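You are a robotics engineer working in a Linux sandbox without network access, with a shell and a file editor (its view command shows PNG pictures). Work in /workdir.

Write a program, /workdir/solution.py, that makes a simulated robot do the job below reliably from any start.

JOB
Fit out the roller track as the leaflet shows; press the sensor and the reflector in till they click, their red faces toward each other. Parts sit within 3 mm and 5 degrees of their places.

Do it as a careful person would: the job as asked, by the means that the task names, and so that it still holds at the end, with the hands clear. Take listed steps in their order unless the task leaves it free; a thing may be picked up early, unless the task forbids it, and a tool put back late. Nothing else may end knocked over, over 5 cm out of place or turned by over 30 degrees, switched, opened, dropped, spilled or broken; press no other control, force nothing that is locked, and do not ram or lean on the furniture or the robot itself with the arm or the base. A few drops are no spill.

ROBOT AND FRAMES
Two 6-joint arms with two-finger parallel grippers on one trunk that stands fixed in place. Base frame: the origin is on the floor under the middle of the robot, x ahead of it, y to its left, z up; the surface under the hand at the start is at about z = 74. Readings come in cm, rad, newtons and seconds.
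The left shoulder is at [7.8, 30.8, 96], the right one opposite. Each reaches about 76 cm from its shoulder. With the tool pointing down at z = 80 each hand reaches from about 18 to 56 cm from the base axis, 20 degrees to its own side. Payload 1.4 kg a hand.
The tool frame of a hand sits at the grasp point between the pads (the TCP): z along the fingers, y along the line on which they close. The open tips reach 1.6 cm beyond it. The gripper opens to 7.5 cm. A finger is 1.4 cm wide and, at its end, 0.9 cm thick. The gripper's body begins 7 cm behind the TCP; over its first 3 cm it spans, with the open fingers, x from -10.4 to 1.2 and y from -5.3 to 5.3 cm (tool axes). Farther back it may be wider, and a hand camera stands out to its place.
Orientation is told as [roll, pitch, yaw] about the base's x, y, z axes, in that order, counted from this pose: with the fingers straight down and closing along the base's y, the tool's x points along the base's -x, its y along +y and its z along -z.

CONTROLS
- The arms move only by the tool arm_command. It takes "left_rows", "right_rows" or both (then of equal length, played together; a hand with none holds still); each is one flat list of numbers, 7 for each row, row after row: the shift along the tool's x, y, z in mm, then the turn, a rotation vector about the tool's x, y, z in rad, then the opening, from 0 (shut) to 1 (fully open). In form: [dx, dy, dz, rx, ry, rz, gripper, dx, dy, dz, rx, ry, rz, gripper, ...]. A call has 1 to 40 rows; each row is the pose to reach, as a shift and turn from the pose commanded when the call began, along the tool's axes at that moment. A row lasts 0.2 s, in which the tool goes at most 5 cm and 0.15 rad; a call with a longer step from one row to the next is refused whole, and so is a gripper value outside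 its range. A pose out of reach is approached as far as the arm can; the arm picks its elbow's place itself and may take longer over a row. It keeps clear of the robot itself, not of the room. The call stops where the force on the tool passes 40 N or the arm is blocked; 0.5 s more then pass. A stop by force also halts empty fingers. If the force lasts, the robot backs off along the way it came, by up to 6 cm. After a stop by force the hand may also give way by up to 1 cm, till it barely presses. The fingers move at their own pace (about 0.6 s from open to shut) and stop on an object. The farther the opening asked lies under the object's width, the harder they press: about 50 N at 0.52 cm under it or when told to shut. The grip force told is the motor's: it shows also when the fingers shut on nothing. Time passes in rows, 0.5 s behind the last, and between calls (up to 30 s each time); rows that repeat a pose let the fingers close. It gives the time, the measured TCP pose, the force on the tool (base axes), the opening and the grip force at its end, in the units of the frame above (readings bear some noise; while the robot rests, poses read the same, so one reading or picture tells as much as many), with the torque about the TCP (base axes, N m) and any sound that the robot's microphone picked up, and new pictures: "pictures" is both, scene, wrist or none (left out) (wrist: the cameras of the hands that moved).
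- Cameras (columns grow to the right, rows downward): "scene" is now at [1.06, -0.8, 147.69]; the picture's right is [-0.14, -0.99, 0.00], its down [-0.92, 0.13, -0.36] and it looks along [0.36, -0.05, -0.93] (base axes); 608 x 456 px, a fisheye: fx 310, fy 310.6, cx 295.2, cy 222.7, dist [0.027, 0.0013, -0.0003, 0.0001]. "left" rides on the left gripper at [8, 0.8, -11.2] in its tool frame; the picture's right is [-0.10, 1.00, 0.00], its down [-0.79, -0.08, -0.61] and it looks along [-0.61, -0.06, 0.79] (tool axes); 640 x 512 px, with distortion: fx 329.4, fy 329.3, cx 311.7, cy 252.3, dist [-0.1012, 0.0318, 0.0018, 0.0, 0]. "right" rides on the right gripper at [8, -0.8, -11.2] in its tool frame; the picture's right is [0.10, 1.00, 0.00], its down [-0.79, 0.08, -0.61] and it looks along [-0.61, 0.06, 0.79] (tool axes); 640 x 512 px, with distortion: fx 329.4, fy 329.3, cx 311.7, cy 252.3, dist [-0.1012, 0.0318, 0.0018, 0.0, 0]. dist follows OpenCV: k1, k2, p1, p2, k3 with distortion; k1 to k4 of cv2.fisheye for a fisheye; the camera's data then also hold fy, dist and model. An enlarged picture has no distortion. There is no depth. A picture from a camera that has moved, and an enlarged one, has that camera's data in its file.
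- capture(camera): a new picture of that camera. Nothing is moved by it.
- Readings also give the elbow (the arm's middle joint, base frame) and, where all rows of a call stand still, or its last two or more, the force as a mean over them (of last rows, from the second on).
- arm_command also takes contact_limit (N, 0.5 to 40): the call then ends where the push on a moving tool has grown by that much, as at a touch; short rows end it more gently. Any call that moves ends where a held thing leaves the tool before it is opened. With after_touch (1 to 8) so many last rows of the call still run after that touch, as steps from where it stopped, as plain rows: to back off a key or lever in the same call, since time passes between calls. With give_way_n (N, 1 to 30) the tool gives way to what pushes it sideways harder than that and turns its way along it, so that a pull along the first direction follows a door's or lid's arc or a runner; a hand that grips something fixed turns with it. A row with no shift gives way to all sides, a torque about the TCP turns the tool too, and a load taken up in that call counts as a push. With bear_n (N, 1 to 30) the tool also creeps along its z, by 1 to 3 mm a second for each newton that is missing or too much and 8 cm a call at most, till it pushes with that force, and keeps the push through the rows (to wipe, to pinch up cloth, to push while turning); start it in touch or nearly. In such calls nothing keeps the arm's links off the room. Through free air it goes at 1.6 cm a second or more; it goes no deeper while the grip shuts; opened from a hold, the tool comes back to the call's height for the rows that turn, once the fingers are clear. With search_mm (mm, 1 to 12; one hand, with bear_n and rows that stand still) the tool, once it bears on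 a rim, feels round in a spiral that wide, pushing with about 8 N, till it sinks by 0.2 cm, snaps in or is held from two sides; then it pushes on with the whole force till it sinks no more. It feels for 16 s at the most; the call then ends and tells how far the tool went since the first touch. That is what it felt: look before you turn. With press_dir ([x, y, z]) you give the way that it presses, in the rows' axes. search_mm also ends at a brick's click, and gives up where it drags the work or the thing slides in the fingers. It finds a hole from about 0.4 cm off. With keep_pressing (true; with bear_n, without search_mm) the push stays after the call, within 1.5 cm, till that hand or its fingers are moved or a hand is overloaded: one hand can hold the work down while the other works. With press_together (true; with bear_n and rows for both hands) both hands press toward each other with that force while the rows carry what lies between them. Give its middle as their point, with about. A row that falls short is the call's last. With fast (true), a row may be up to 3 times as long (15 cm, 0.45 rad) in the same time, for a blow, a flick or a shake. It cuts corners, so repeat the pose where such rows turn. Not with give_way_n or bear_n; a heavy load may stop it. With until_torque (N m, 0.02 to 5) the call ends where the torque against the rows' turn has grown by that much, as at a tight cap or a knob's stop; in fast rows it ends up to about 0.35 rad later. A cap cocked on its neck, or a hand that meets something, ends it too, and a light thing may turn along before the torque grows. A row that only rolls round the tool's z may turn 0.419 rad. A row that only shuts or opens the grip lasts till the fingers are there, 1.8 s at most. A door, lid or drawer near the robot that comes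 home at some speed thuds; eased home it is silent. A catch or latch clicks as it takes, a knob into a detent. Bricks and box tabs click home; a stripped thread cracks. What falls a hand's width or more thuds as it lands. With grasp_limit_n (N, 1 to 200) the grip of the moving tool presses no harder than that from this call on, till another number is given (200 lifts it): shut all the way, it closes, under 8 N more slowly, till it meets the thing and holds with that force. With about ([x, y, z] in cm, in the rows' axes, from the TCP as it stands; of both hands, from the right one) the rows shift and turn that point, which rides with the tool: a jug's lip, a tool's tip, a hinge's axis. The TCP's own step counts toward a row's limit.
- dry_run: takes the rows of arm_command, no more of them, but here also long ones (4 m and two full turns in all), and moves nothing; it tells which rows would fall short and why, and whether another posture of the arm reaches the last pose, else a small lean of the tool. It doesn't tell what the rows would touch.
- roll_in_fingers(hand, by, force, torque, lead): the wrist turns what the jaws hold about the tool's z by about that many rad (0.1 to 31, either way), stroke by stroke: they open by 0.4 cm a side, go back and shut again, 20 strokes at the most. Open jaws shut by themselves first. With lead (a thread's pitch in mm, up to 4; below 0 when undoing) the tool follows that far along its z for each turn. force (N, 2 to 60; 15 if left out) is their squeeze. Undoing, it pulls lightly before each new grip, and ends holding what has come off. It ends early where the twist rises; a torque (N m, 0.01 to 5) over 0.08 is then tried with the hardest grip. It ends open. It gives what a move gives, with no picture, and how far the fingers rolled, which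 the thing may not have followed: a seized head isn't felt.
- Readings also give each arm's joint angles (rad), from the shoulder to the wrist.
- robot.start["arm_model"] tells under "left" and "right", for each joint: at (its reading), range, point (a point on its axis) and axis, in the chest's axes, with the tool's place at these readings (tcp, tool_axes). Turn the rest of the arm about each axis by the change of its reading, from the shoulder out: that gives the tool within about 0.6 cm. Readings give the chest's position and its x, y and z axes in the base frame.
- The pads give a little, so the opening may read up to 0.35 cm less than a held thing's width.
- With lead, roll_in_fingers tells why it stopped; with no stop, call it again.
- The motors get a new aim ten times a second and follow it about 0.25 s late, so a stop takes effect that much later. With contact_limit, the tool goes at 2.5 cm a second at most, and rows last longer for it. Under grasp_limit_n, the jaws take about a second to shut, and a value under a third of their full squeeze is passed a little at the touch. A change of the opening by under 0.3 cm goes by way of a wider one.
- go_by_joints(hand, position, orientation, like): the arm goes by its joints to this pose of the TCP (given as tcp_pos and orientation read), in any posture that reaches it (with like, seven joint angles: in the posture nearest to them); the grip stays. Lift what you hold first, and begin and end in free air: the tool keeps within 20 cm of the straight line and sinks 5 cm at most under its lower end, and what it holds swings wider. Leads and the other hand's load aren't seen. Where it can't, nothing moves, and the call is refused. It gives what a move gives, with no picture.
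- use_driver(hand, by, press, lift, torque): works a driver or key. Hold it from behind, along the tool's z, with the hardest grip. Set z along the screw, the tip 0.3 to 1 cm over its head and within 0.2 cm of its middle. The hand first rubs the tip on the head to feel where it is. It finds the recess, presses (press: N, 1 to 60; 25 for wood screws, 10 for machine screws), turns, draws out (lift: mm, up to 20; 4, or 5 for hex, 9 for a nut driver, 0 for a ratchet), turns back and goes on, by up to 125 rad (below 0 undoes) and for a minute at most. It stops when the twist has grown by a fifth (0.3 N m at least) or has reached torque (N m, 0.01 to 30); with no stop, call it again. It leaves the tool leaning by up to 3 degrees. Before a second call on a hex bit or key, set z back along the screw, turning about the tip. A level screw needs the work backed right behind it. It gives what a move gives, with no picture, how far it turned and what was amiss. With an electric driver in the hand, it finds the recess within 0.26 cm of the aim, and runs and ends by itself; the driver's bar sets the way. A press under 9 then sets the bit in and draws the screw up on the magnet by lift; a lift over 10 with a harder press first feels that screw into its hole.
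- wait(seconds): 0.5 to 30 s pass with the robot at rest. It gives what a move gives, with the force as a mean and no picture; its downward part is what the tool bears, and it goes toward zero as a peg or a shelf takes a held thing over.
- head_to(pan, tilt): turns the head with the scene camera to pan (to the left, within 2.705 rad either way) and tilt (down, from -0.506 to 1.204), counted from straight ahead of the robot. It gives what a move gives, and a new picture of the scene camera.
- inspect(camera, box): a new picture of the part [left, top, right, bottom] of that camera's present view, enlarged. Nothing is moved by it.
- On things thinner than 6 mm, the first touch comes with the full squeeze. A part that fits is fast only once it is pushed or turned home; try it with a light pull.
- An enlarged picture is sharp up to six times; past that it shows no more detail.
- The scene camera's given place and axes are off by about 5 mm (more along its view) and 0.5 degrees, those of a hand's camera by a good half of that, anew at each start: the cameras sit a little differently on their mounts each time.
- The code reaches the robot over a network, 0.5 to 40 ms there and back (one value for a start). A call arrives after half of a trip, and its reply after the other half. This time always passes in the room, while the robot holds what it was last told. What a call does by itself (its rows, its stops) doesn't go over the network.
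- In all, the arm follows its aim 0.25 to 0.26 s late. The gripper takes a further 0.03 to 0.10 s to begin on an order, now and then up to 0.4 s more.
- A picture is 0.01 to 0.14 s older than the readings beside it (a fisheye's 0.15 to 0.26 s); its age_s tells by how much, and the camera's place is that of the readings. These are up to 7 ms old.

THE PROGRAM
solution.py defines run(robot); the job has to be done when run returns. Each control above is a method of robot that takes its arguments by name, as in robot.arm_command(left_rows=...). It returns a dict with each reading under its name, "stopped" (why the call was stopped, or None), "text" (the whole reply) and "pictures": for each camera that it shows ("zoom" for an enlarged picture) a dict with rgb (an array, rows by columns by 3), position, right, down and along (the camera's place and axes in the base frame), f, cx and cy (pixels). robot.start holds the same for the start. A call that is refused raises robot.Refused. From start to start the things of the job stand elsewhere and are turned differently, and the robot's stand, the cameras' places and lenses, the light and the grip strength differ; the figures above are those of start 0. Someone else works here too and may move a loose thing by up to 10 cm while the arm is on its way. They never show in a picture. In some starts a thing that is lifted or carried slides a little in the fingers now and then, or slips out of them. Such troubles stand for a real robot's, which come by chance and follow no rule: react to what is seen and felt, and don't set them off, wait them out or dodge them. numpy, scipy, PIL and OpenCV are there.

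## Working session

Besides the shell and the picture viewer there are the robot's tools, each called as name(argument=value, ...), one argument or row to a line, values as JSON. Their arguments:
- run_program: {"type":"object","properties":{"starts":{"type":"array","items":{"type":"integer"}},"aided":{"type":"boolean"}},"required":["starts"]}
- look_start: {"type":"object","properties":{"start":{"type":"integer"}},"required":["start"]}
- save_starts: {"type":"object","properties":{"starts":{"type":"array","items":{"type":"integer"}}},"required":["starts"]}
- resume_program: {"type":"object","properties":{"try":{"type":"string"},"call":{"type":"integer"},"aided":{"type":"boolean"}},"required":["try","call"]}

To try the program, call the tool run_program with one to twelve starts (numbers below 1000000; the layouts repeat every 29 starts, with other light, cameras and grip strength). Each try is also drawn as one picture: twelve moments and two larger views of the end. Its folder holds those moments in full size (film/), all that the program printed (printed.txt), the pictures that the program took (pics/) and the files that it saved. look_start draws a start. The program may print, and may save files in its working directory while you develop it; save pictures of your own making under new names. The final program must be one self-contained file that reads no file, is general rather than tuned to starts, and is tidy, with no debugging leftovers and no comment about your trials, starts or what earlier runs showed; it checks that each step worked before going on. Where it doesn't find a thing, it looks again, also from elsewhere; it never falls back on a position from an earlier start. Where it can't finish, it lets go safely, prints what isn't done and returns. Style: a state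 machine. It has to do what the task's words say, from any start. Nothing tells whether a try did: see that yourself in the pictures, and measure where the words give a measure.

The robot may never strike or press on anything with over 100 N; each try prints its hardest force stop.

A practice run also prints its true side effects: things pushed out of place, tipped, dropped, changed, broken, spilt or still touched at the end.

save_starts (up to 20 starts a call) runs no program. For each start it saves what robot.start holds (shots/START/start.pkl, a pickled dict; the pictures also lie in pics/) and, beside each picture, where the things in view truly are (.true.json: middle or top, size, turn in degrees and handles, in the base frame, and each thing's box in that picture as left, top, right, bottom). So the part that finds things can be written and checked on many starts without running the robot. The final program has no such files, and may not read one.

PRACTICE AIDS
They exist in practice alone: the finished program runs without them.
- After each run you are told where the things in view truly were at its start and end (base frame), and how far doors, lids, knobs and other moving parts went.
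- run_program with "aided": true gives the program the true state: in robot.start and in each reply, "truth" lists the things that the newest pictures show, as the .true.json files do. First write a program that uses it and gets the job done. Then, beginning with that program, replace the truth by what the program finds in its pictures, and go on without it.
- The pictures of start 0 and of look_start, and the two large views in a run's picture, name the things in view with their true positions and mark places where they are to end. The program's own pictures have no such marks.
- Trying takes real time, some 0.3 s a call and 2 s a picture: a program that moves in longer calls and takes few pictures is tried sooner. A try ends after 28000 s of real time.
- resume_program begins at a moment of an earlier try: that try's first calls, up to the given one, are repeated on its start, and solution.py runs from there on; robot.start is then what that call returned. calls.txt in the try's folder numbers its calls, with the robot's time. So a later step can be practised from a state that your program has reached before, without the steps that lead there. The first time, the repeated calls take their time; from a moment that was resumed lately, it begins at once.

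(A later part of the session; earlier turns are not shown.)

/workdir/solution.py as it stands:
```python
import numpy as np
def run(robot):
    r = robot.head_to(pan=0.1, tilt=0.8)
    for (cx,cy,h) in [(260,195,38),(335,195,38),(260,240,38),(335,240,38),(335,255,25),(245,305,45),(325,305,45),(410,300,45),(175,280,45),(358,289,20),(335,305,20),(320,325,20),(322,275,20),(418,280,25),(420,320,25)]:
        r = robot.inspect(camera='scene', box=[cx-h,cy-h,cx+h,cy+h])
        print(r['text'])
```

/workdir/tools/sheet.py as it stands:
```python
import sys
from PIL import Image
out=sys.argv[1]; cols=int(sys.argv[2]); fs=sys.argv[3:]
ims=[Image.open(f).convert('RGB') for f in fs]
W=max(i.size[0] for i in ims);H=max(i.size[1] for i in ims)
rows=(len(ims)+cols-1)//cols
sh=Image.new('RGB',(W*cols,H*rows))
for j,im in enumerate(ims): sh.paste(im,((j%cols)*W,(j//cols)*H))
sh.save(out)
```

View /workdir/pics/a.png

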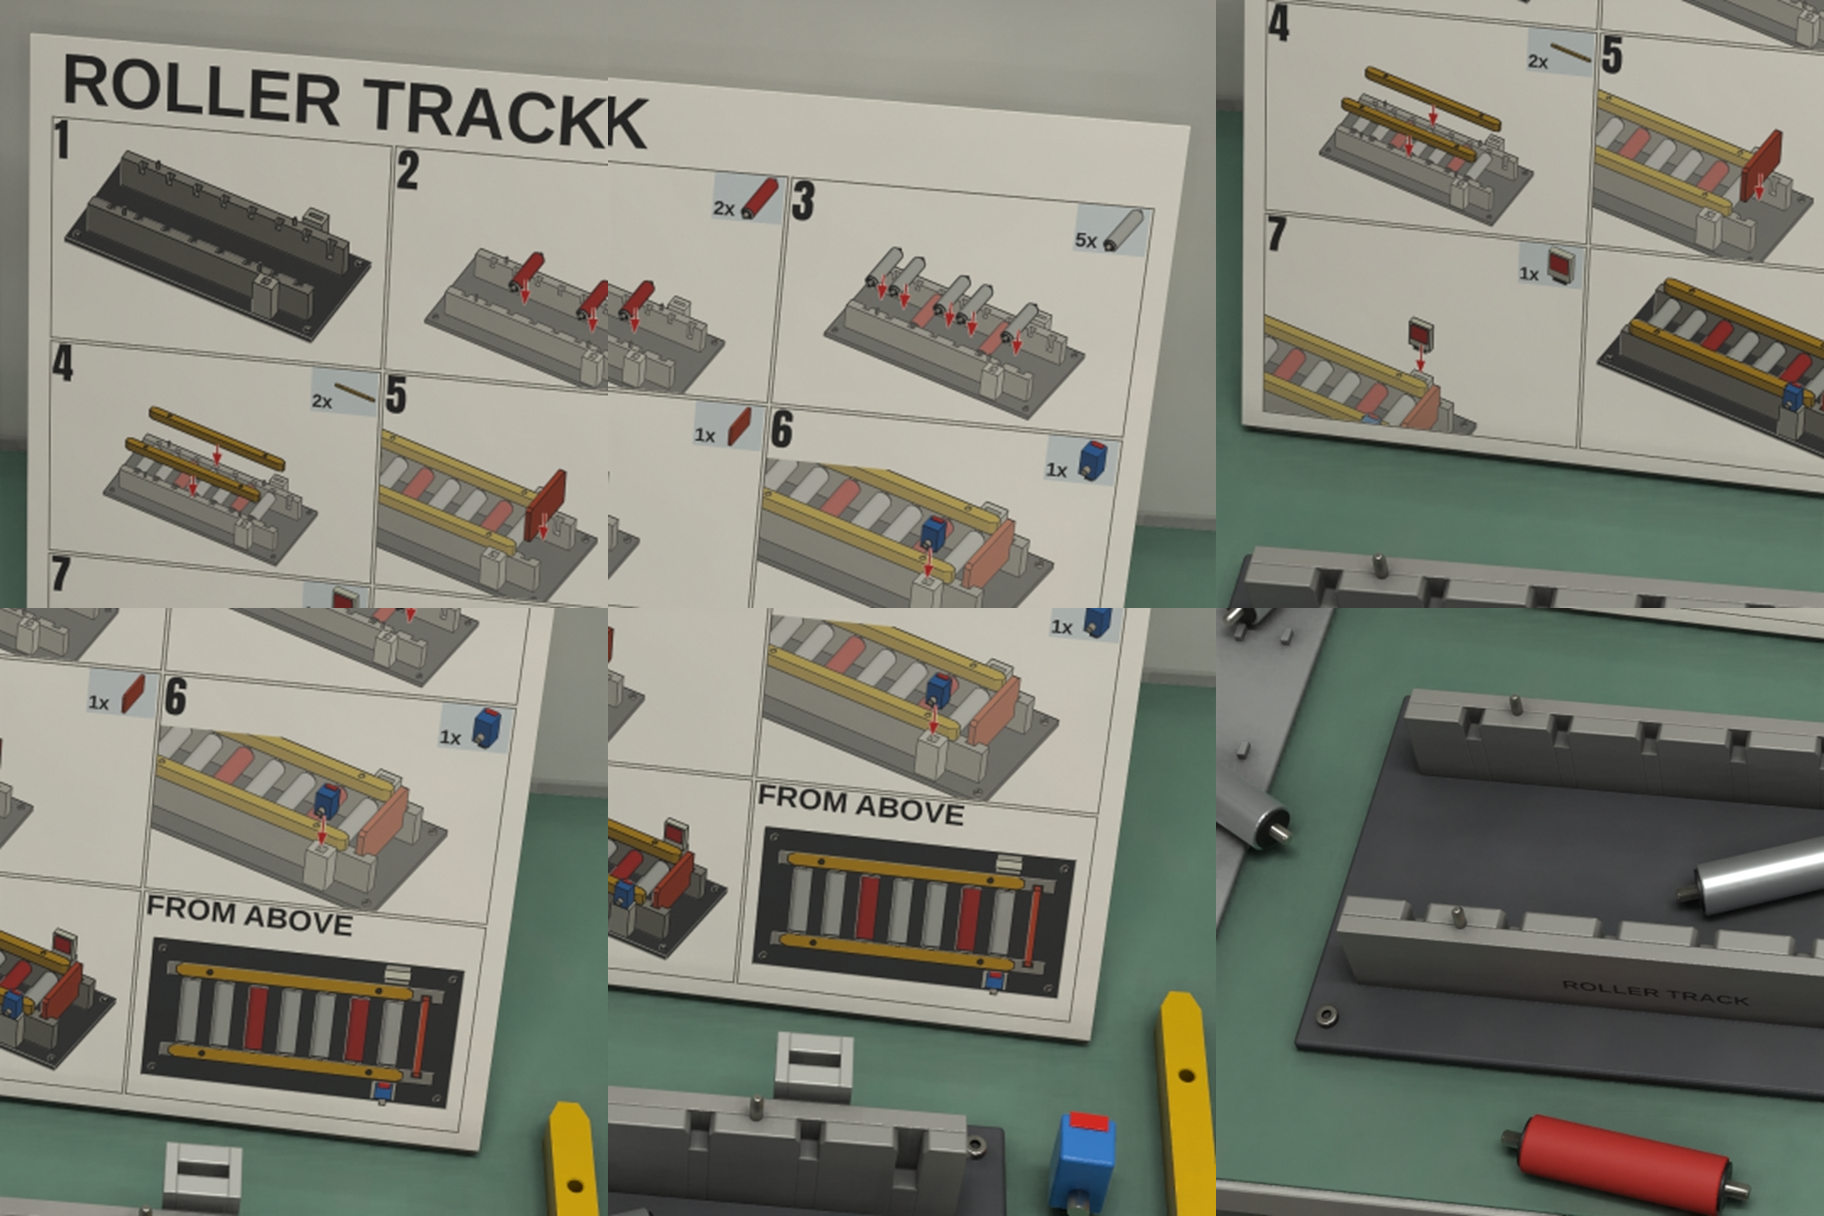

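View /workdir/pics/b.png

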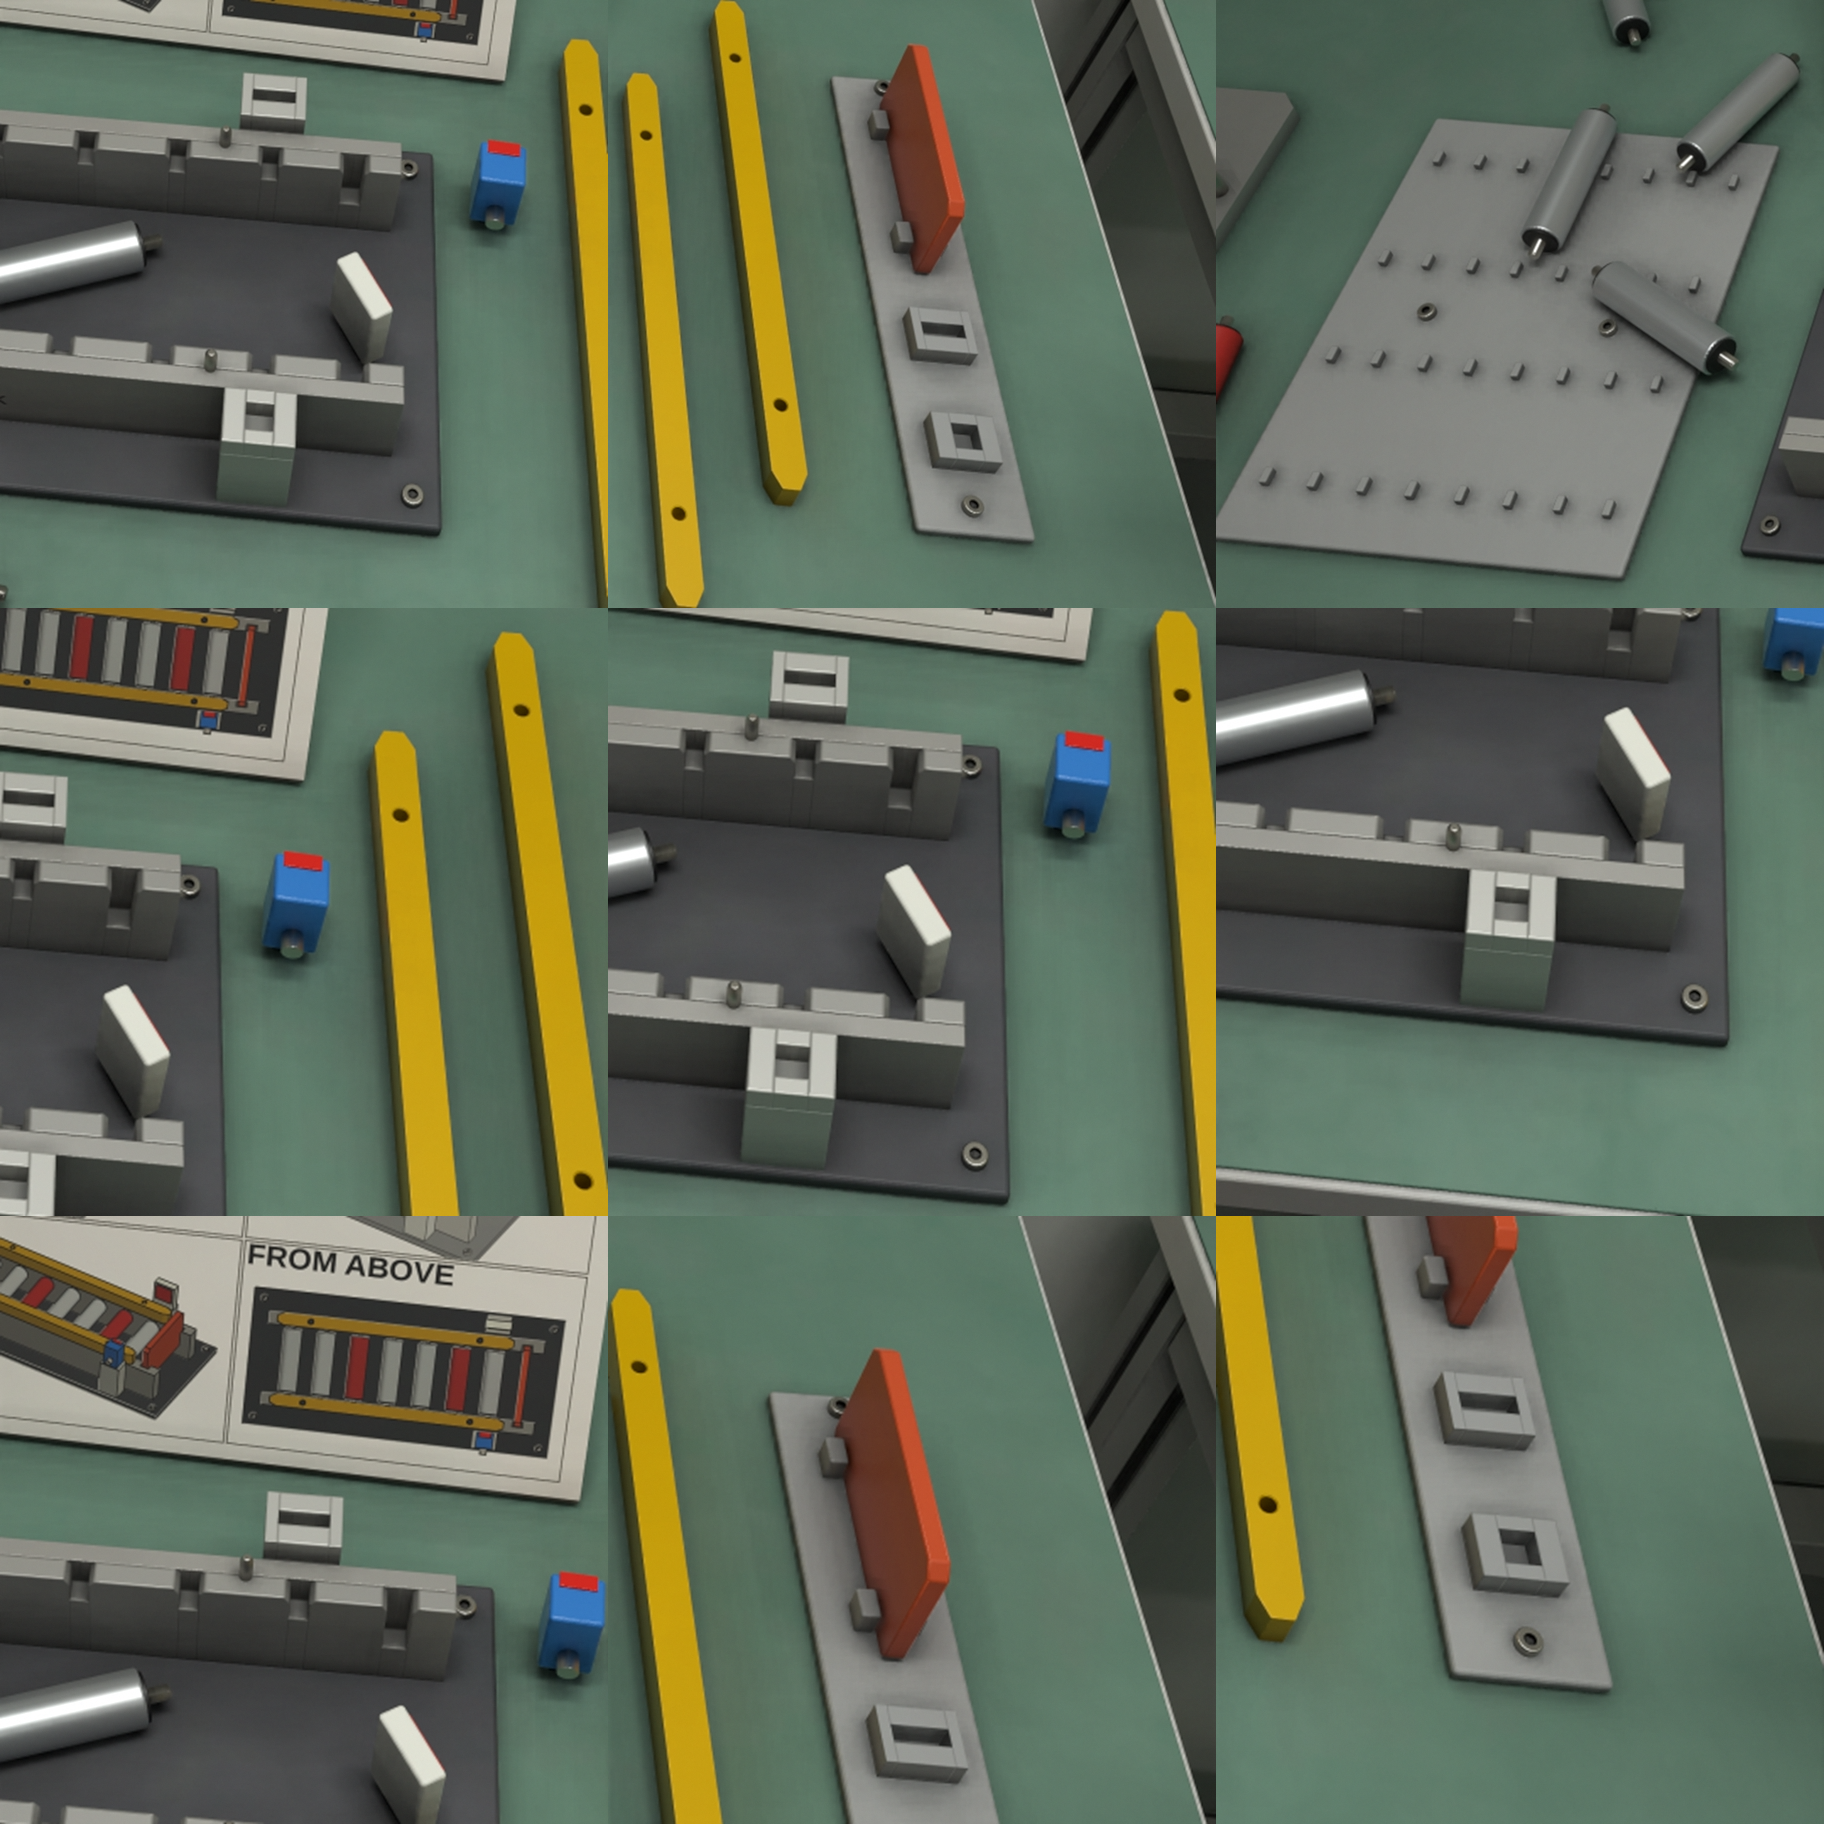

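View /workdir/pics/sheet1.png

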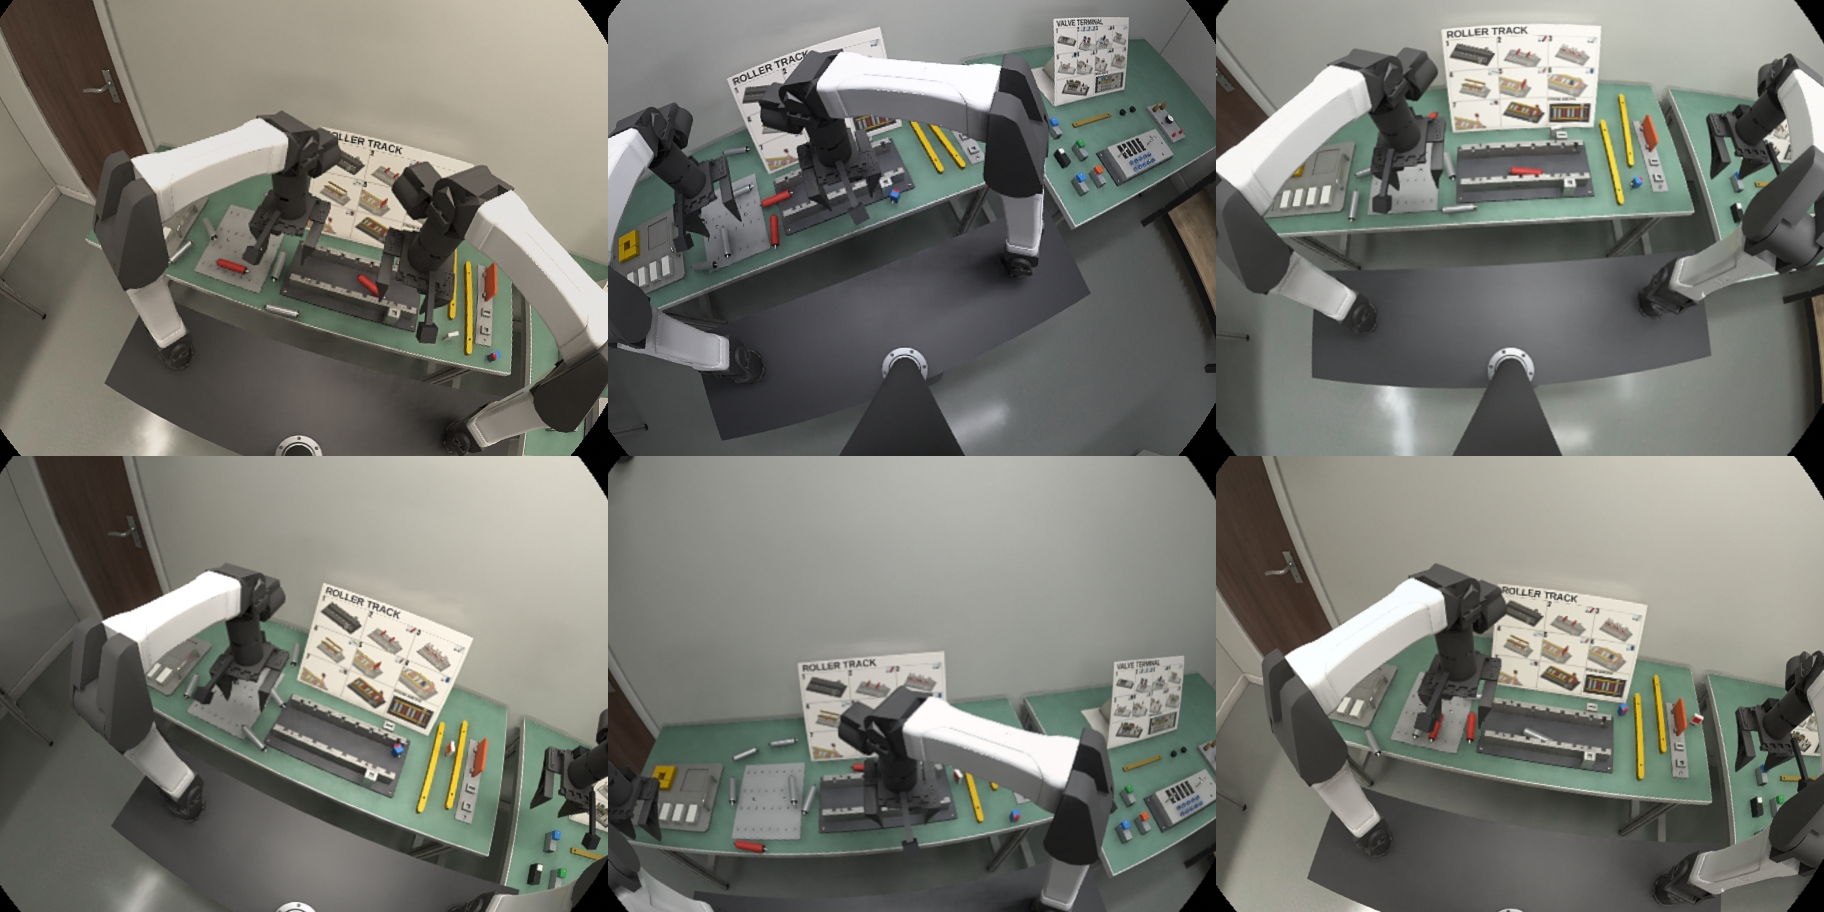

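```bash
cd /workdir; python3 - <<'EOF'
import json,pickle
for s in range(15):
    d=pickle.load(open(f'shots/{s}/start.pkl','rb'))
    th={}
    for c in ['scene','left','right']:
        for t in json.load(open(f'shots/{s}/pics/000_{c}.true.json'))['things']:
            th[(t['name'],tuple(t['centre']))]=t
    print('== start',s,d['left_tcp_pos'],d['right_tcp_pos'],d['head pan, tilt'],d['chest position'])
    print('  '+'; '.join(f"{t['name'].replace(' roller','').replace('light ','').replace('side ','')} {t['centre'][0]},{t['centre'][1]},{t['centre'][2]} y{t['yaw']:.0f}"+(f" t{t['tilt']}" if t['tilt'] else '') for k,t in sorted(th.items()) if any(w in t['name'] for w in ['roller','guide','stop','sensor','reflector'])))
EOF
```

```text
== start 0 [28.49, 42.83, 98.12] [29.55, -15.34, 98.34] [-0.14, 1.201] [0.01, 0.01, 96.02]
  brake 26.7,8.7,75.1 y4; brake 47.5,32.6,75.6 y32 t9; end stop 49.7,-49.8,77.6 y-90; sensor 38.0,-34.3,76.1 y-129; reflector 49.1,-32.8,76.4 y150; guide 40.9,-43.8,74.9 y0; guide 43.8,-38.7,74.9 y0; steel 35.5,14.8,75.7 y-90; steel 35.5,35.0,75.1 y-111; steel 41.7,-4.2,75.9 y169; steel 48.6,16.1,75.7 y-11 t112; steel 57.3,14.8,75.4 y-73 t5
== start 1 [21.73, 50.89, 98.27] [29.7, -40.91, 98.13] [-0.124, 0.764] [0.02, 0.0, 95.98]
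  brake 32.2,12.3,75.1 y-7; brake 40.1,55.9,75.1 y97; end stop 54.7,-29.8,77.6 y-90; sensor 50.6,-12.1,76.1 y-94; reflector 43.7,-6.1,77.2 y30; guide 45.8,-16.5,74.9 y0; guide 51.4,-21.6,74.9 y0; steel 45.3,7.3,75.9 y-160; steel 47.1,34.2,75.7 y-28; steel 55.0,42.1,75.7 y89 t16; steel 60.6,34.5,75.5 y-110 t7; steel 69.6,45.1,75.1 y122
== start 2 [31.66, 10.82, 98.34] [23.81, -48.84, 98.26] [-0.037, 0.956] [-0.02, 0.01, 95.98]
  brake 66.7,23.3,75.1 y1; end stop 59.7,-44.8,77.6 y-90; sensor 44.2,-53.1,76.1 y59; reflector 49.5,-40.5,76.4 y150; guide 53.5,-31.1,74.9 y-1; guide 55.4,-34.8,74.9 y-1; steel 42.4,39.9,75.1 y-97; steel 45.4,15.3,75.1 y-101 t104; steel 50.9,3.3,75.9 y153; steel 55.7,40.3,75.1 y63; steel 57.9,-2.2,75.9 y-13
== start 3 [29.9, 15.43, 102.55] [28.49, -42.73, 98.17] [-0.089, 0.962] [-0.01, 0.01, 96.01]
  brake 28.9,19.3,75.1 y-72 t22; brake 48.5,15.9,75.1 y174 t144; end stop 44.7,-39.8,77.6 y-90; sensor 52.5,-45.5,76.1 y-74; reflector 28.3,-45.2,76.4 y-80; guide 41.6,-26.5,74.9 y0; guide 45.9,-32.1,74.9 y-172; steel 30.5,34.4,75.7 y-90; steel 31.1,43.1,75.6 y-176 t7; steel 34.9,2.8,75.9 y15; steel 42.1,41.6,75.7 y-172
== start 4 [28.5, 17.58, 100.46] [29.5, -40.94, 97.93] [0.077, 0.831] [0.0, 0.0, 96.01]
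  brake 46.6,21.5,75.6 y0 t6; brake 63.0,33.3,75.1 y-155 t171; end stop 49.7,-39.8,77.6 y-90; sensor 60.8,-42.6,76.1 y161; reflector 50.9,-14.0,76.4 y-99; guide 41.4,-32.5,74.9 y1; guide 42.9,-27.9,74.9 y2; steel 33.4,47.3,75.1 y-88; steel 33.7,16.4,75.9 y-77; steel 35.5,24.8,75.7 y-90; steel 39.3,43.2,75.1 y92; steel 57.5,42.5,75.1 y-99
== start 5 [32.82, 22.09, 98.33] [27.47, -44.37, 98.1] [0.377, 1.201] [0.01, 0.01, 96.02]
  brake 35.9,43.1,75.6 y172 t7; brake 51.9,35.2,75.4 y-74 t5; end stop 44.7,-39.8,77.6 y-90; sensor 36.4,-10.7,76.9 y-79; reflector 34.3,-46.6,76.4 y-143; guide 41.7,-27.4,74.9 y-4; guide 50.5,-33.8,74.9 y-6; steel 26.4,45.0,75.1 y88; steel 30.5,34.4,75.7 y-90; steel 33.6,4.9,75.9 y154; steel 36.2,17.7,75.8 y151 t11; steel 48.3,22.5,75.7 y110
== start 6 [30.07, 14.56, 98.32] [25.75, -9.21, 100.91] [0.321, 0.929] [-0.03, -0.0, 96.01]
  brake 33.8,31.8,75.7 y1; brake 39.6,-5.4,75.9 y152; end stop 49.7,-39.8,77.6 y-90; sensor 28.6,-42.5,76.1 y31; reflector 31.2,-28.5,76.4 y113; guide 41.9,-34.1,74.9 y4; guide 50.7,-28.6,74.9 y2; steel 26.6,14.7,75.1 y-176; steel 33.0,48.4,75.1 y-110 t68; steel 38.5,19.8,75.1 y-89 t113; steel 43.1,43.6,75.5 y139 t7; steel 60.2,28.5,75.1 y-11
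== start 7 [32.03, 23.06, 98.29] [27.14, -2.57, 98.32] [-0.393, 1.201] [0.02, 0.01, 96.0]
  brake 38.3,19.6,75.1 y80 t90; brake 46.9,16.8,75.9 y180; end stop 54.7,-39.8,77.6 y-90; sensor 34.3,-13.1,76.1 y-134; guide 50.2,-32.8,74.9 y6; guide 51.2,-27.7,74.9 y1; steel 36.3,42.5,75.6 y162 t8; steel 40.5,34.4,75.7 y-90; steel 52.6,43.8,75.4 y132 t8; steel 54.1,28.0,75.7 y0; steel 70.2,27.1,75.1 y162
== start 8 [29.36, 15.94, 98.28] [27.14, -44.86, 102.04] [-0.063, 1.201] [0.0, -0.01, 95.99]
  brake 43.1,-6.9,75.9 y171; brake 63.5,22.1,75.1 y-134; end stop 54.7,-44.8,77.6 y-90; sensor 38.5,-36.4,76.1 y-170; reflector 55.8,-16.1,76.4 y101; guide 47.0,-31.4,74.9 y0; guide 58.5,-38.8,74.9 y-8; steel 34.1,11.3,75.1 y2 t45; steel 37.1,41.4,75.1 y88; steel 47.3,14.2,75.1 y107 t113; steel 47.7,37.8,75.6 y9 t7; steel 53.4,25.5,75.7 y-17 t90
== start 9 [28.28, 27.63, 98.29] [30.74, -38.39, 98.15] [0.456, 0.923] [-0.0, 0.01, 96.0]
  brake 52.0,49.4,75.8 y-74 t3; brake 55.6,39.0,75.5 y81 t7; end stop 49.7,-29.8,77.6 y-90; sensor 42.2,-6.7,76.9 y-41; reflector 49.2,-20.6,76.4 y-165; guide 43.7,-17.2,74.9 y0; guide 47.3,-24.4,74.9 y-180; steel 30.7,29.5,75.4 y160 t6; steel 37.1,55.8,75.1 y-76; steel 45.4,30.9,75.6 y-29 t6; steel 47.9,44.4,75.7 y-90; steel 62.5,32.8,75.1 y-71
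== start 10 [22.33, 50.19, 100.34] [26.86, -4.43, 98.34] [-0.122, 0.696] [-0.01, 0.0, 96.0]
  brake 31.9,35.7,75.1 y-7; brake 55.2,3.0,75.1 y-6; end stop 54.7,-39.8,77.6 y-90; sensor 32.8,-34.2,76.1 y85; reflector 47.4,-21.9,76.4 y-162; guide 47.4,-25.6,74.9 y-1; guide 56.3,-32.5,74.9 y-2; steel 45.9,19.8,75.1 y-106 t113; steel 48.9,24.7,75.7 y-80 t6; steel 49.5,44.4,75.1 y102; steel 63.1,42.9,75.1 y25; steel 67.1,30.2,75.1 y-174
== start 11 [29.51, 15.73, 102.36] [28.71, -42.63, 101.09] [0.194, 0.902] [0.01, -0.01, 96.0]
  brake 40.5,29.6,75.7 y-90; brake 42.7,20.1,75.1 y-79; end stop 54.7,-39.8,77.6 y-90; sensor 55.3,-21.7,76.1 y115; reflector 55.0,-46.0,76.4 y-110; guide 48.7,-27.2,74.9 y0; guide 57.5,-34.4,74.9 y0; steel 31.7,46.5,75.1 y-42 t68; steel 40.5,34.4,75.7 y-90; steel 42.7,1.4,75.9 y162; steel 52.6,20.8,75.8 y7 t1; steel 66.5,23.6,75.1 y118
== start 12 [25.42, 9.89, 103.03] [26.42, -45.7, 100.81] [0.23, 1.079] [0.01, -0.0, 96.01]
  brake 26.5,7.3,75.1 y-177; brake 62.0,15.6,75.1 y-130; end stop 49.7,-49.8,77.6 y-90; sensor 61.1,-50.1,76.1 y53; reflector 32.1,-42.4,76.4 y-68; guide 44.7,-36.9,74.9 y-4; guide 49.4,-42.8,74.9 y2; steel 35.5,29.2,75.7 y-90; steel 37.4,10.0,75.4 y62 t137; steel 42.0,35.5,75.1 y65; steel 50.4,5.9,75.1 y-180
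== start 13 [32.28, 22.58, 98.35] [28.38, -43.09, 98.12] [0.07, 1.201] [-0.0, 0.01, 95.99]
  brake 40.2,42.9,75.6 y-144 t29; end stop 54.7,-39.8,77.6 y-90; sensor 33.8,-46.1,76.1 y-23; reflector 46.7,-46.2,76.4 y-93; guide 51.2,-27.6,74.9 y-2; guide 57.2,-33.4,74.9 y2; steel 32.1,26.6,75.1 y171; steel 40.5,34.4,75.7 y-90; steel 44.8,10.6,75.9 y-146; steel 55.1,19.4,75.4 y24 t67; steel 58.1,32.4,75.7 y-78 t2
== start 14 [32.99, 21.56, 98.32] [26.56, -6.41, 98.34] [0.159, 0.939] [0.0, -0.0, 96.01]
  brake 46.7,50.1,75.1 y-116; brake 57.7,33.6,75.1 y14; end stop 44.7,-34.8,77.6 y-90; sensor 23.9,-19.3,76.1 y-4; reflector 56.7,-38.1,76.4 y-153; guide 40.2,-29.2,74.9 y170; guide 42.0,-22.2,74.9 y-1; steel 23.2,47.4,75.1 y156; steel 36.4,18.9,75.9 y7; steel 36.5,33.0,75.7 y154; steel 38.2,48.0,75.6 y176 t7; steel 47.1,20.6,75.1 y13 t180
```

```bash
mkdir -p /workdir/dev; cd /workdir
cat > dev/base.py <<'EOF'
import numpy as np, cv2, pickle
from scipy.spatial.transform import Rotation as Rot
R0=np.diag([-1.,1,-1])
def rv(v): return cv2.Rodrigues(np.asarray(v,float))[0]
def logr(R): return Rot.from_matrix(R).as_rotvec()
def T(R=None,p=None):
    M=np.eye(4)
    if R is not None: M[:3,:3]=R
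    if p is not None: M[:3,3]=p
    return M
def inv(M): return T(M[:3,:3].T,-M[:3,:3].T@M[:3,3])
def rpy(o): return Rot.from_euler('xyz',o).as_matrix()@R0
def torpy(R): return Rot.from_matrix(R@R0).as_euler('xyz')
def readpose(r,h): return T(rpy(r[h+'_orientation']),r[h+'_tcp_pos'])
def campose(p): return T(np.array([p['right'],p['down'],p['along']]).T,p['position'])
class Kin:
    def __init__(s,start,h):
        m=start['arm_model'][h]; k=[0,1,3,4,5,6]
        C=T(np.array(start['chest axes']).T,start['chest position'])
        s.at=np.array(m['at'])[k]; s.rng=np.array(m['range'])[k]
        s.pt=np.array(m['point'])[k]@C[:3,:3].T+C[:3,3]
        s.ax=np.array(m['axis'])[k]@C[:3,:3].T; s.ax/=np.linalg.norm(s.ax,axis=1)[:,None]
        s.M=C@T(Rot.from_matrix(np.array(m['tool_axes']).T).as_matrix(),m['tcp'])
    def fk(s,q,full=False):
        G=np.eye(4);P=[];A=[]
        for i in range(6):
            P.append(G[:3,:3]@s.pt[i]+G[:3,3]);A.append(G[:3,:3]@s.ax[i])
            R=rv(s.ax[i]*(q[i]-s.at[i])); G=G@T(R,s.pt[i]-R@s.pt[i])
        M=G@s.M
        if not full: return M
        P=np.array(P);A=np.array(A)
        return M,np.vstack([np.cross(A,M[:3,3]-P).T,A.T]),P,A
    def ik(s,M,q):
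        q=np.array(q,float)
        for it in range(60):
            F,J,_,_=s.fk(q,True)
            e=np.r_[M[:3,3]-F[:3,3],20*logr(M[:3,:3]@F[:3,:3].T)]
            if np.abs(e).max()<1e-3: return q
            J=J*np.array([1,1,1,20,20,20])[:,None]
            d=np.linalg.solve(J.T@J+0.5*np.eye(6),J.T@e)
            q=np.clip(q+d*min(1,0.4/np.abs(d).max()),s.rng[:,0],s.rng[:,1])
        return None
def joints(r,h): return np.array(r[h+'_joint angles'])[[0,1,3,4,5,6]]
class Rec:
    def __init__(s,robot): s.robot=robot; s.log=[('start',{},robot.start)]
    def __getattr__(s,n):
        f=getattr(s.robot,n)
        def g(**k):
            r=f(**k); s.log.append((n,k,r)); return r
        return g
    def save(s): pickle.dump(s.log,open('log.pkl','wb'))
class Arm:
    def __init__(s,rb,h,start):
        s.rb=rb;s.h=h;s.r=start;s.cmd=readpose(start,h);s.g=1.0;s.kin=Kin(start,h)
    def pose(s): return readpose(s.r,s.h)
    def go(s,M,g=None,step=3.0,hold=1,**kw):
        D=inv(s.cmd)@M; w=logr(D[:3,:3]); p=D[:3,3]
        n=int(max(1,np.ceil(np.linalg.norm(p)/step),np.ceil(np.linalg.norm(w)/0.12)))
        if g is not None: s.g=g
        rows=[]
        for i in list(range(1,n+1))+[n]*hold: rows+=list(p*10*i/n)+list(w*i/n)+[s.g]
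        s.r=s.rb.arm_command(**{s.h+'_rows':[float(x) for x in rows]},**kw); s.cmd=M.copy()
        return s.r
EOF
cat > dev/exp1.py <<'EOF'
def run(robot):
    import os; print(os.getcwd(), os.listdir('.'), os.path.exists('/workdir/dev'))
    rb=Rec(robot); np.set_printoptions(precision=3,suppress=True,linewidth=150)
    L=Arm(rb,'left',robot.start); R=Arm(rb,'right',robot.start)
    def rep(a,tag):
        P=a.pose(); qc=a.kin.ik(a.cmd,joints(a.r,a.h))
        print(tag,'cmd',a.cmd[:3,3],'err',P[:3,3]-a.cmd[:3,3],np.degrees(logr(P[:3,:3]@a.cmd[:3,:3].T)),'dq',None if qc is None else np.degrees(joints(a.r,a.h)-qc),'F',a.r[a.h+'_contact_force'],a.r['stopped'])
    r=L.go(T(R0,[40,20,95]),pictures='wrist'); rep(L,'a'); print(r['text'])
    for p,o in [([45,18,90],[0,0,0]),([45,8,90],[0,0,0]),([42,0,92],[0,0,0]),([42,8,92],[0,0,-0.7]),([45,12,90],[0,0,-1.5]),([45,10,90],[0,0,0.3]),([45,14,87],[0,0,0])]:
        L.go(T(rpy(o),p),pictures='wrist'); rep(L,'b')
    for ax in range(3):
        for sg in [1]*5+[-1]*8:
            M=L.cmd.copy(); M[ax,3]+=0.15*sg*(1 if ax<2 else 1)
            L.go(M,hold=0); rep(L,'s%d'%ax)
    rb.wait(seconds=3); L.r=rb.log[-1][2]; rep(L,'w')
    rb.save()
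EOF
cat dev/base.py dev/exp1.py > solution.py
```

```text
(no output)
```

run_program(
  starts=[1],
  aided=true,
)

```text
start 1: the program ran to its end; ended at 48 s after 48 calls; force stops 0; side effects: none; picture: runs/005_start1/film.png
truly, at the start (base frame, cm): steel roller middle [45.3, 7.3, 75.9], turned -160.0 degrees; steel roller middle [60.6, 34.5, 75.5], turned -110.0 degrees; brake roller middle [40.1, 55.9, 75.1], turned 97.0 degrees; steel roller middle [47.1, 34.2, 75.7], turned -28.0 degrees; steel roller middle [69.6, 45.1, 75.1], turned 122.0 degrees; brake roller middle [32.2, 12.3, 75.1], turned -7.0 degrees; steel roller middle [55.0, 42.1, 75.7], turned 89.0 degrees; side guide middle [45.8, -16.5, 74.9], turned 0.0 degrees; side guide middle [51.4, -21.6, 74.9], turned 0.0 degrees; end stop middle [54.7, -29.8, 77.6], turned -90.0 degrees; light sensor middle [50.6, -12.1, 76.1], turned -94.0 degrees; reflector middle [43.7, -6.1, 77.2], turned 30.0 degrees; blanking block middle [28.5, -55.0, 75.7], turned -90.0 degrees; solenoid valve middle [18.5, -55.0, 76.3], turned -90.0 degrees; solenoid valve middle [38.5, -59.0, 76.3], turned -90.0 degrees; solenoid valve middle [28.5, -63.0, 76.3], turned -90.0 degrees
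truly, at the end (base frame, cm): steel roller middle [45.3, 7.3, 75.9], turned -160.0 degrees; steel roller middle [60.6, 34.5, 75.5], turned -110.0 degrees; brake roller middle [40.1, 55.9, 75.1], turned 97.0 degrees; steel roller middle [47.1, 34.2, 75.7], turned -28.0 degrees; steel roller middle [69.6, 45.1, 75.1], turned 122.0 degrees; brake roller middle [32.2, 12.3, 75.1], turned -7.0 degrees; steel roller middle [55.0, 42.1, 75.7], turned 89.0 degrees; side guide middle [45.8, -16.5, 74.9], turned 0.0 degrees; side guide middle [51.4, -21.6, 74.9], turned 0.0 degrees; end stop middle [54.7, -29.8, 77.6], turned -90.0 degrees; light sensor middle [50.6, -12.1, 76.1], turned -94.0 degrees; reflector middle [43.7, -6.1, 77.2], turned 30.0 degrees; leaflet middle [68.6, 7.5, 87.3], turned -93.0 degrees; blanking block middle [28.5, -55.0, 75.7], turned -90.0 degrees; solenoid valve middle [18.5, -55.0, 76.3], turned -90.0 degrees; solenoid valve middle [38.5, -59.0, 76.3], turned -90.0 degrees
2] F [-1.3, 0.2, -0.2] None
s1 cmd [44.55 13.85 87.  ] err [ 1.05  3.69 -1.1 ] [-0.115 -0.115 -0.057] dq [-4.824 -0.064  2.694 -2.784 -0.106 -4.916] F [-0.4, -0.1, 0.8] None
s1 cmd [44.55 13.7  87.  ] err [ 1.09  3.64 -0.97] [-0.115 -0.229 -0.058] dq [-4.827 -0.209  2.604 -2.722 -0.106 -4.862] F [-2.5, 0.5, -0.9] None
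s1 cmd [44.55 13.55 87.  ] err [ 1.16  3.71 -0.9 ] [-0.23  -0.515 -0.116] dq [-4.887 -0.355  2.69  -2.833 -0.106 -4.979] F [-2.2, 1.4, -0.7] None
s2 cmd [44.55 13.55 87.15] err [ 1.22  3.6  -0.85] [-0.23  -0.515 -0.116] dq [-4.773 -0.302  2.539 -2.735 -0.106 -4.865] F [-1.9, 0.2, -0.6] None
s2 cmd [44.55 13.55 87.3 ] err [ 1.24  3.61 -0.92] [-0.23  -0.573 -0.116] dq [-4.773 -0.136  2.391 -2.81  -0.106 -4.979] F [-2.9, 1.1, -1.6] None
s2 cmd [44.55 13.55 87.45] err [ 1.21  3.64 -1.  ] [-0.23  -0.401 -0.115] dq [-4.773 -0.087  2.533 -2.83  -0.106 -4.865] F [-6.1, 1.9, -0.9] None
s2 cmd [44.55 13.55 87.6 ] err [ 1.17  3.64 -1.07] [-0.229 -0.286 -0.115] dq [-4.773 -0.039  2.621 -2.85  -0.106 -4.865] F [-6.0, 2.8, -0.7] None
s2 cmd [44.55 13.55 87.75] err [ 1.18  3.67 -1.08] [-0.229 -0.286 -0.115] dq [-4.887 -0.109  2.655 -2.93  -0.106 -4.979] F [-2.3, 0.5, -0.3] None
s2 cmd [44.55 13.55 87.6 ] err [ 1.23  3.56 -0.92] [-0.172 -0.515 -0.115] dq [-4.773 -0.154  2.392 -2.736 -0.106 -4.865] F [8.2, -1.7, 0.7] None
s2 cmd [44.55 13.55 87.45] err [ 1.17  3.62 -0.91] [-0.172 -0.286 -0.115] dq [-4.773 -0.201  2.361 -2.543 -0.106 -4.865] F [0.8, -0.7, 0.4] None
s2 cmd [44.55 13.55 87.3 ] err [ 1.22  3.65 -0.87] [-0.172 -0.401 -0.115] dq [-4.887 -0.136  2.276 -2.524 -0.106 -4.865] F [0.6, -0.3, 1.2] None
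s2 cmd [44.55 13.55 87.15] err [ 1.17  3.71 -0.87] [-0.229 -0.286 -0.001] dq [-4.887 -0.187  2.309 -2.506 -0.106 -4.865] F [-4.0, 1.6, -0.7] None
s2 cmd [44.55 13.55 87.  ] err [ 1.21  3.62 -0.76] [-0.23  -0.515 -0.116] dq [-4.773 -0.241  2.174 -2.432 -0.106 -4.865] F [0.7, 0.6, 1.1] None
s2 cmd [44.55 13.55 86.85] err [ 1.24  3.57 -0.67] [-0.23  -0.573 -0.116] dq [-4.773 -0.296  1.928 -2.302 -0.106 -4.865] F [6.2, -1.1, 1.5] None
s2 cmd [44.55 13.55 86.7 ] err [ 1.21  3.61 -0.7 ] [-0.23  -0.401 -0.115] dq [-4.773 -0.296  1.971 -2.231 -0.106 -4.865] F [-3.4, 1.4, -0.1] None
s2 cmd [44.55 13.55 86.55] err [ 1.16  3.66 -0.7 ] [-0.23  -0.401 -0.115] dq [-4.773 -0.356  2.247 -2.332 -0.106 -4.865] F [0.2, 0.3, 1.3] None
w cmd [44.55 13.55 86.55] err [ 1.14  3.64 -0.7 ] [-0.23  -0.401 -0.115] dq [-4.773 -0.356  2.247 -2.332 -0.106 -4.865] F [-0.7, 0.4, 0.7] None
```

```bash
cd /workdir; ls runs/005_start1 runs/005_start1/pics; head -48 runs/005_start1/printed.txt | cut -c1-170;  p=runs/005_start1/pics; python3 tools/sheet.py pics/a.png 3 $p/00[1-6]_left.png
```

```text
runs/005_start1:
calls.txt
film
film.png
log.pkl
pics
printed.txt
solution.py

runs/005_start1/pics:
000_left.json
000_left.png
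000_right.json
000_right.png
000_scene.json
000_scene.png
001_left.json
001_left.png
002_left.json
002_left.png
003_left.json
003_left.png
005_left.json
005_left.png
006_left.json
006_left.png
007_left.json
007_left.png
009_left.json
009_left.png
010_left.json
010_left.png
/workdir/runs/005_start1 ['.link', 'solution.py', 'printed.txt', 'pics'] True
a cmd [40. 20. 95.] err [-0.09 -0.11 -0.1 ] [-0.401 -0.286 -0.001] dq [ 0.099 -0.522  1.034 -0.896 -0.278  0.122] F [-2.9, 1.2, -1.5] None
t: 3.5
left_tcp_pos: [39.91, 19.89, 94.9]
left_orientation: [-0.007, -0.005, 0.0]
left_contact_force: [-2.9, 1.2, -1.5]
left_wrist_torque: [-0.04, -0.03, 0.0]
left_width: 7.5
left_grip_force: 0.2
left_joint angles: [0.257, 0.482, 0.0, 1.347, 1.306, 1.566, 0.257]
left_elbow: [19.94, 26.29, 119.51]
right_tcp_pos: [29.69, -40.92, 98.13]
right_orientation: [-0.011, -0.004, -0.001]
right_contact_force: [0.4, -0.6, -0.3]
right_wrist_torque: [-0.01, -0.01, -0.01]
right_width: 7.49
right_grip_force: 0.0
right_joint angles: [-0.367, 0.105, 0.0, 1.71, 1.319, 1.58, -0.363]
right_elbow: [10.46, -31.82, 122.58]
left joints allow a turn about the tool's z of: [2.443, -1.745]
chest position: [0.02, 0.0, 95.98]
chest axes: [[1.0, 0.0, 0.0], [0.0, 1.0, 0.0], [0.0, 0.0, 1.0]]
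head pan, tilt: [-0.124, 0.764]
b cmd [45. 18. 90.] err [-0.24  0.06  0.23] [-0.287  0.114  0.115] dq [-0.188 -0.621  0.621  0.075 -0.278 -0.051] F [-4.5, 1.0, -1.2] None
b cmd [45.  8. 90.] err [-0.04 -0.08  0.2 ] [-0.573 -0.229 -0.001] dq [-0.04  -0.664  0.696 -0.53  -0.392 -0.075] F [-6.1, 2.9, -1.0] None
b cmd [42.  0. 92.] err [ 1.47  3.3  -1.2 ] [-1.032 -0.686 -0.178] dq None F [-11.6, 7.5, -4.0] None
b cmd [42.  8. 92.] err [ 0.84  3.5  -1.05] [0.06  0.249 0.   ] dq [-4.377 -3.147  7.934 -4.655 -0.105 -4.24 ] F [-10.5, 5.3, -3.1] None
b cmd [45. 12. 90.] err [ 1.02  3.43 -1.19] [0.114 0.008 0.286] dq [-4.489 -1.398  5.151 -3.679  0.124 -4.237] F [1.8, -1.6, 0.2] None
b cmd [45. 10. 90.] err [ 0.98  3.48 -1.22] [ 0.098  0.269 -0.459] dq [-4.355 -0.582  3.892 -3.007  0.009 -4.906] F [3.7, -1.2, 0.8] None
b cmd [45. 14. 87.] err [ 1.1   3.5  -1.08] [0.    0.229 0.   ] dq [-4.568  0.519  1.57  -1.957 -0.106 -4.546] F [3.3, -1.2, 0.7] None
s0 cmd [45.15 14.   87.  ] err [ 0.94  3.51 -1.09] [0.    0.229 0.   ] dq [-4.504  0.238  2.271 -2.262 -0.106 -4.482] F [-0.5, 0.0, -0.4] None
s0 cmd [45.3 14.  87. ] err [ 1.12  3.41 -0.85] [-0.229 -0.401 -0.001] dq [-4.44  -0.164  2.295 -2.573 -0.106 -4.533] F [4.9, -2.3, -0.1] None
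s0 cmd [45.45 14.   87.  ] err [ 1.02  3.41 -0.86] [-0.229 -0.401 -0.001] dq [-4.492 -0.512  2.788 -2.832 -0.106 -4.469] F [-3.8, 0.6, -0.4] None
s0 cmd [45.6 14.  87. ] err [ 1.11  3.42 -0.85] [-0.229 -0.516 -0.001] dq [-4.429 -0.293  2.432 -2.638 -0.106 -4.464] F [-10.1, 3.5, -1.2] None
s0 cmd [45.75 14.   87.  ] err [ 1.11  3.47 -0.8 ] [-0.172 -0.573 -0.001] dq [-4.424 -0.423  2.661 -2.737 -0.106 -4.516] F [-4.2, 1.0, -0.5] None
s0 cmd [45.6 14.  87. ] err [ 1.11  3.48 -0.96] [-0.172 -0.286 -0.   ] dq [-4.486 -0.121  2.318 -2.638 -0.106 -4.464] F [2.0, -1.0, 0.0] None
s0 cmd [45.45 14.   87.  ] err [ 0.99  3.55 -1.26] [0.    0.115 0.   ] dq [-4.549  0.233  2.502 -2.602 -0.106 -4.527] F [3.1, -1.6, 0.3] None
s0 cmd [45.3 14.  87. ] err [ 1.03  3.52 -1.25] [ 0.     0.229 -0.115] dq [-4.555  0.409  2.181 -2.515 -0.106 -4.59 ] F [4.3, -0.9, -0.1] None
s0 cmd [45.15 14.   87.  ] err [ 1.1   3.54 -1.27] [ 0.     0.229 -0.115] dq [-4.619  0.639  1.87  -2.377 -0.106 -4.654] F [3.5, -1.1, -0.3] None
s0 cmd [45. 14. 87.] err [ 1.07  3.57 -1.3 ] [ 0.     0.229 -0.115] dq [-4.683  0.519  2.142 -2.473 -0.106 -4.718] F [4.6, -0.5, -0.6] None
s0 cmd [44.85 14.   87.  ] err [ 1.1   3.54 -1.32] [ 0.     0.229 -0.172] dq [-4.633  0.625  1.966 -2.459 -0.106 -4.782] F [5.8, -1.2, 0.7] None
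s0 cmd [44.7 14.  87. ] err [ 1.1   3.59 -1.25] [ 0.     0.115 -0.172] dq [-4.698  0.497  2.085 -2.508 -0.106 -4.847] F [3.4, -1.0, 0.5] None
s0 cmd [44.55 14.   87.  ] err [ 1.15  3.59 -1.21] [ 0.     0.229 -0.172] dq [-4.763  0.652  1.64  -2.218 -0.106 -4.855] F [3.0, -1.1, -0.2] None
s1 cmd [44.55 14.15 87.  ] err [ 1.08  3.53 -1.22] [ 0.     0.229 -0.115] dq [-4.701  0.622  1.851 -2.283 -0.106 -4.736] F [3.0, -1.6, -0.1] None
s1 cmd [44.55 14.3  87.  ] err [ 1.01  3.53 -1.24] [0.    0.172 0.   ] dq [-4.582  0.475  2.236 -2.464 -0.106 -4.675] F [4.2, -1.5, -0.2] None
s1 cmd [44.55 14.45 87.  ] err [ 1.    3.46 -1.29] [0.    0.286 0.   ] dq [-4.52   0.613  1.88  -2.304 -0.106 -4.612] F [0.0, -0.4, -0.1] None
s1 cmd [44.55 14.6  87.  ] err [ 1.04  3.42 -1.2 ] [0.    0.115 0.   ] dq [-4.572  0.635  1.756 -2.259 -0.106 -4.55 ] F [2.2, -0.6, 0.2] None
s1 cmd [44.55 14.75 87.  ] err [ 1.07  3.43 -1.21] [0.    0.115 0.   ] dq [-4.567  0.77   1.52  -2.158 -0.106 -4.544] F [2.8, -2.2, 0.9] None
```

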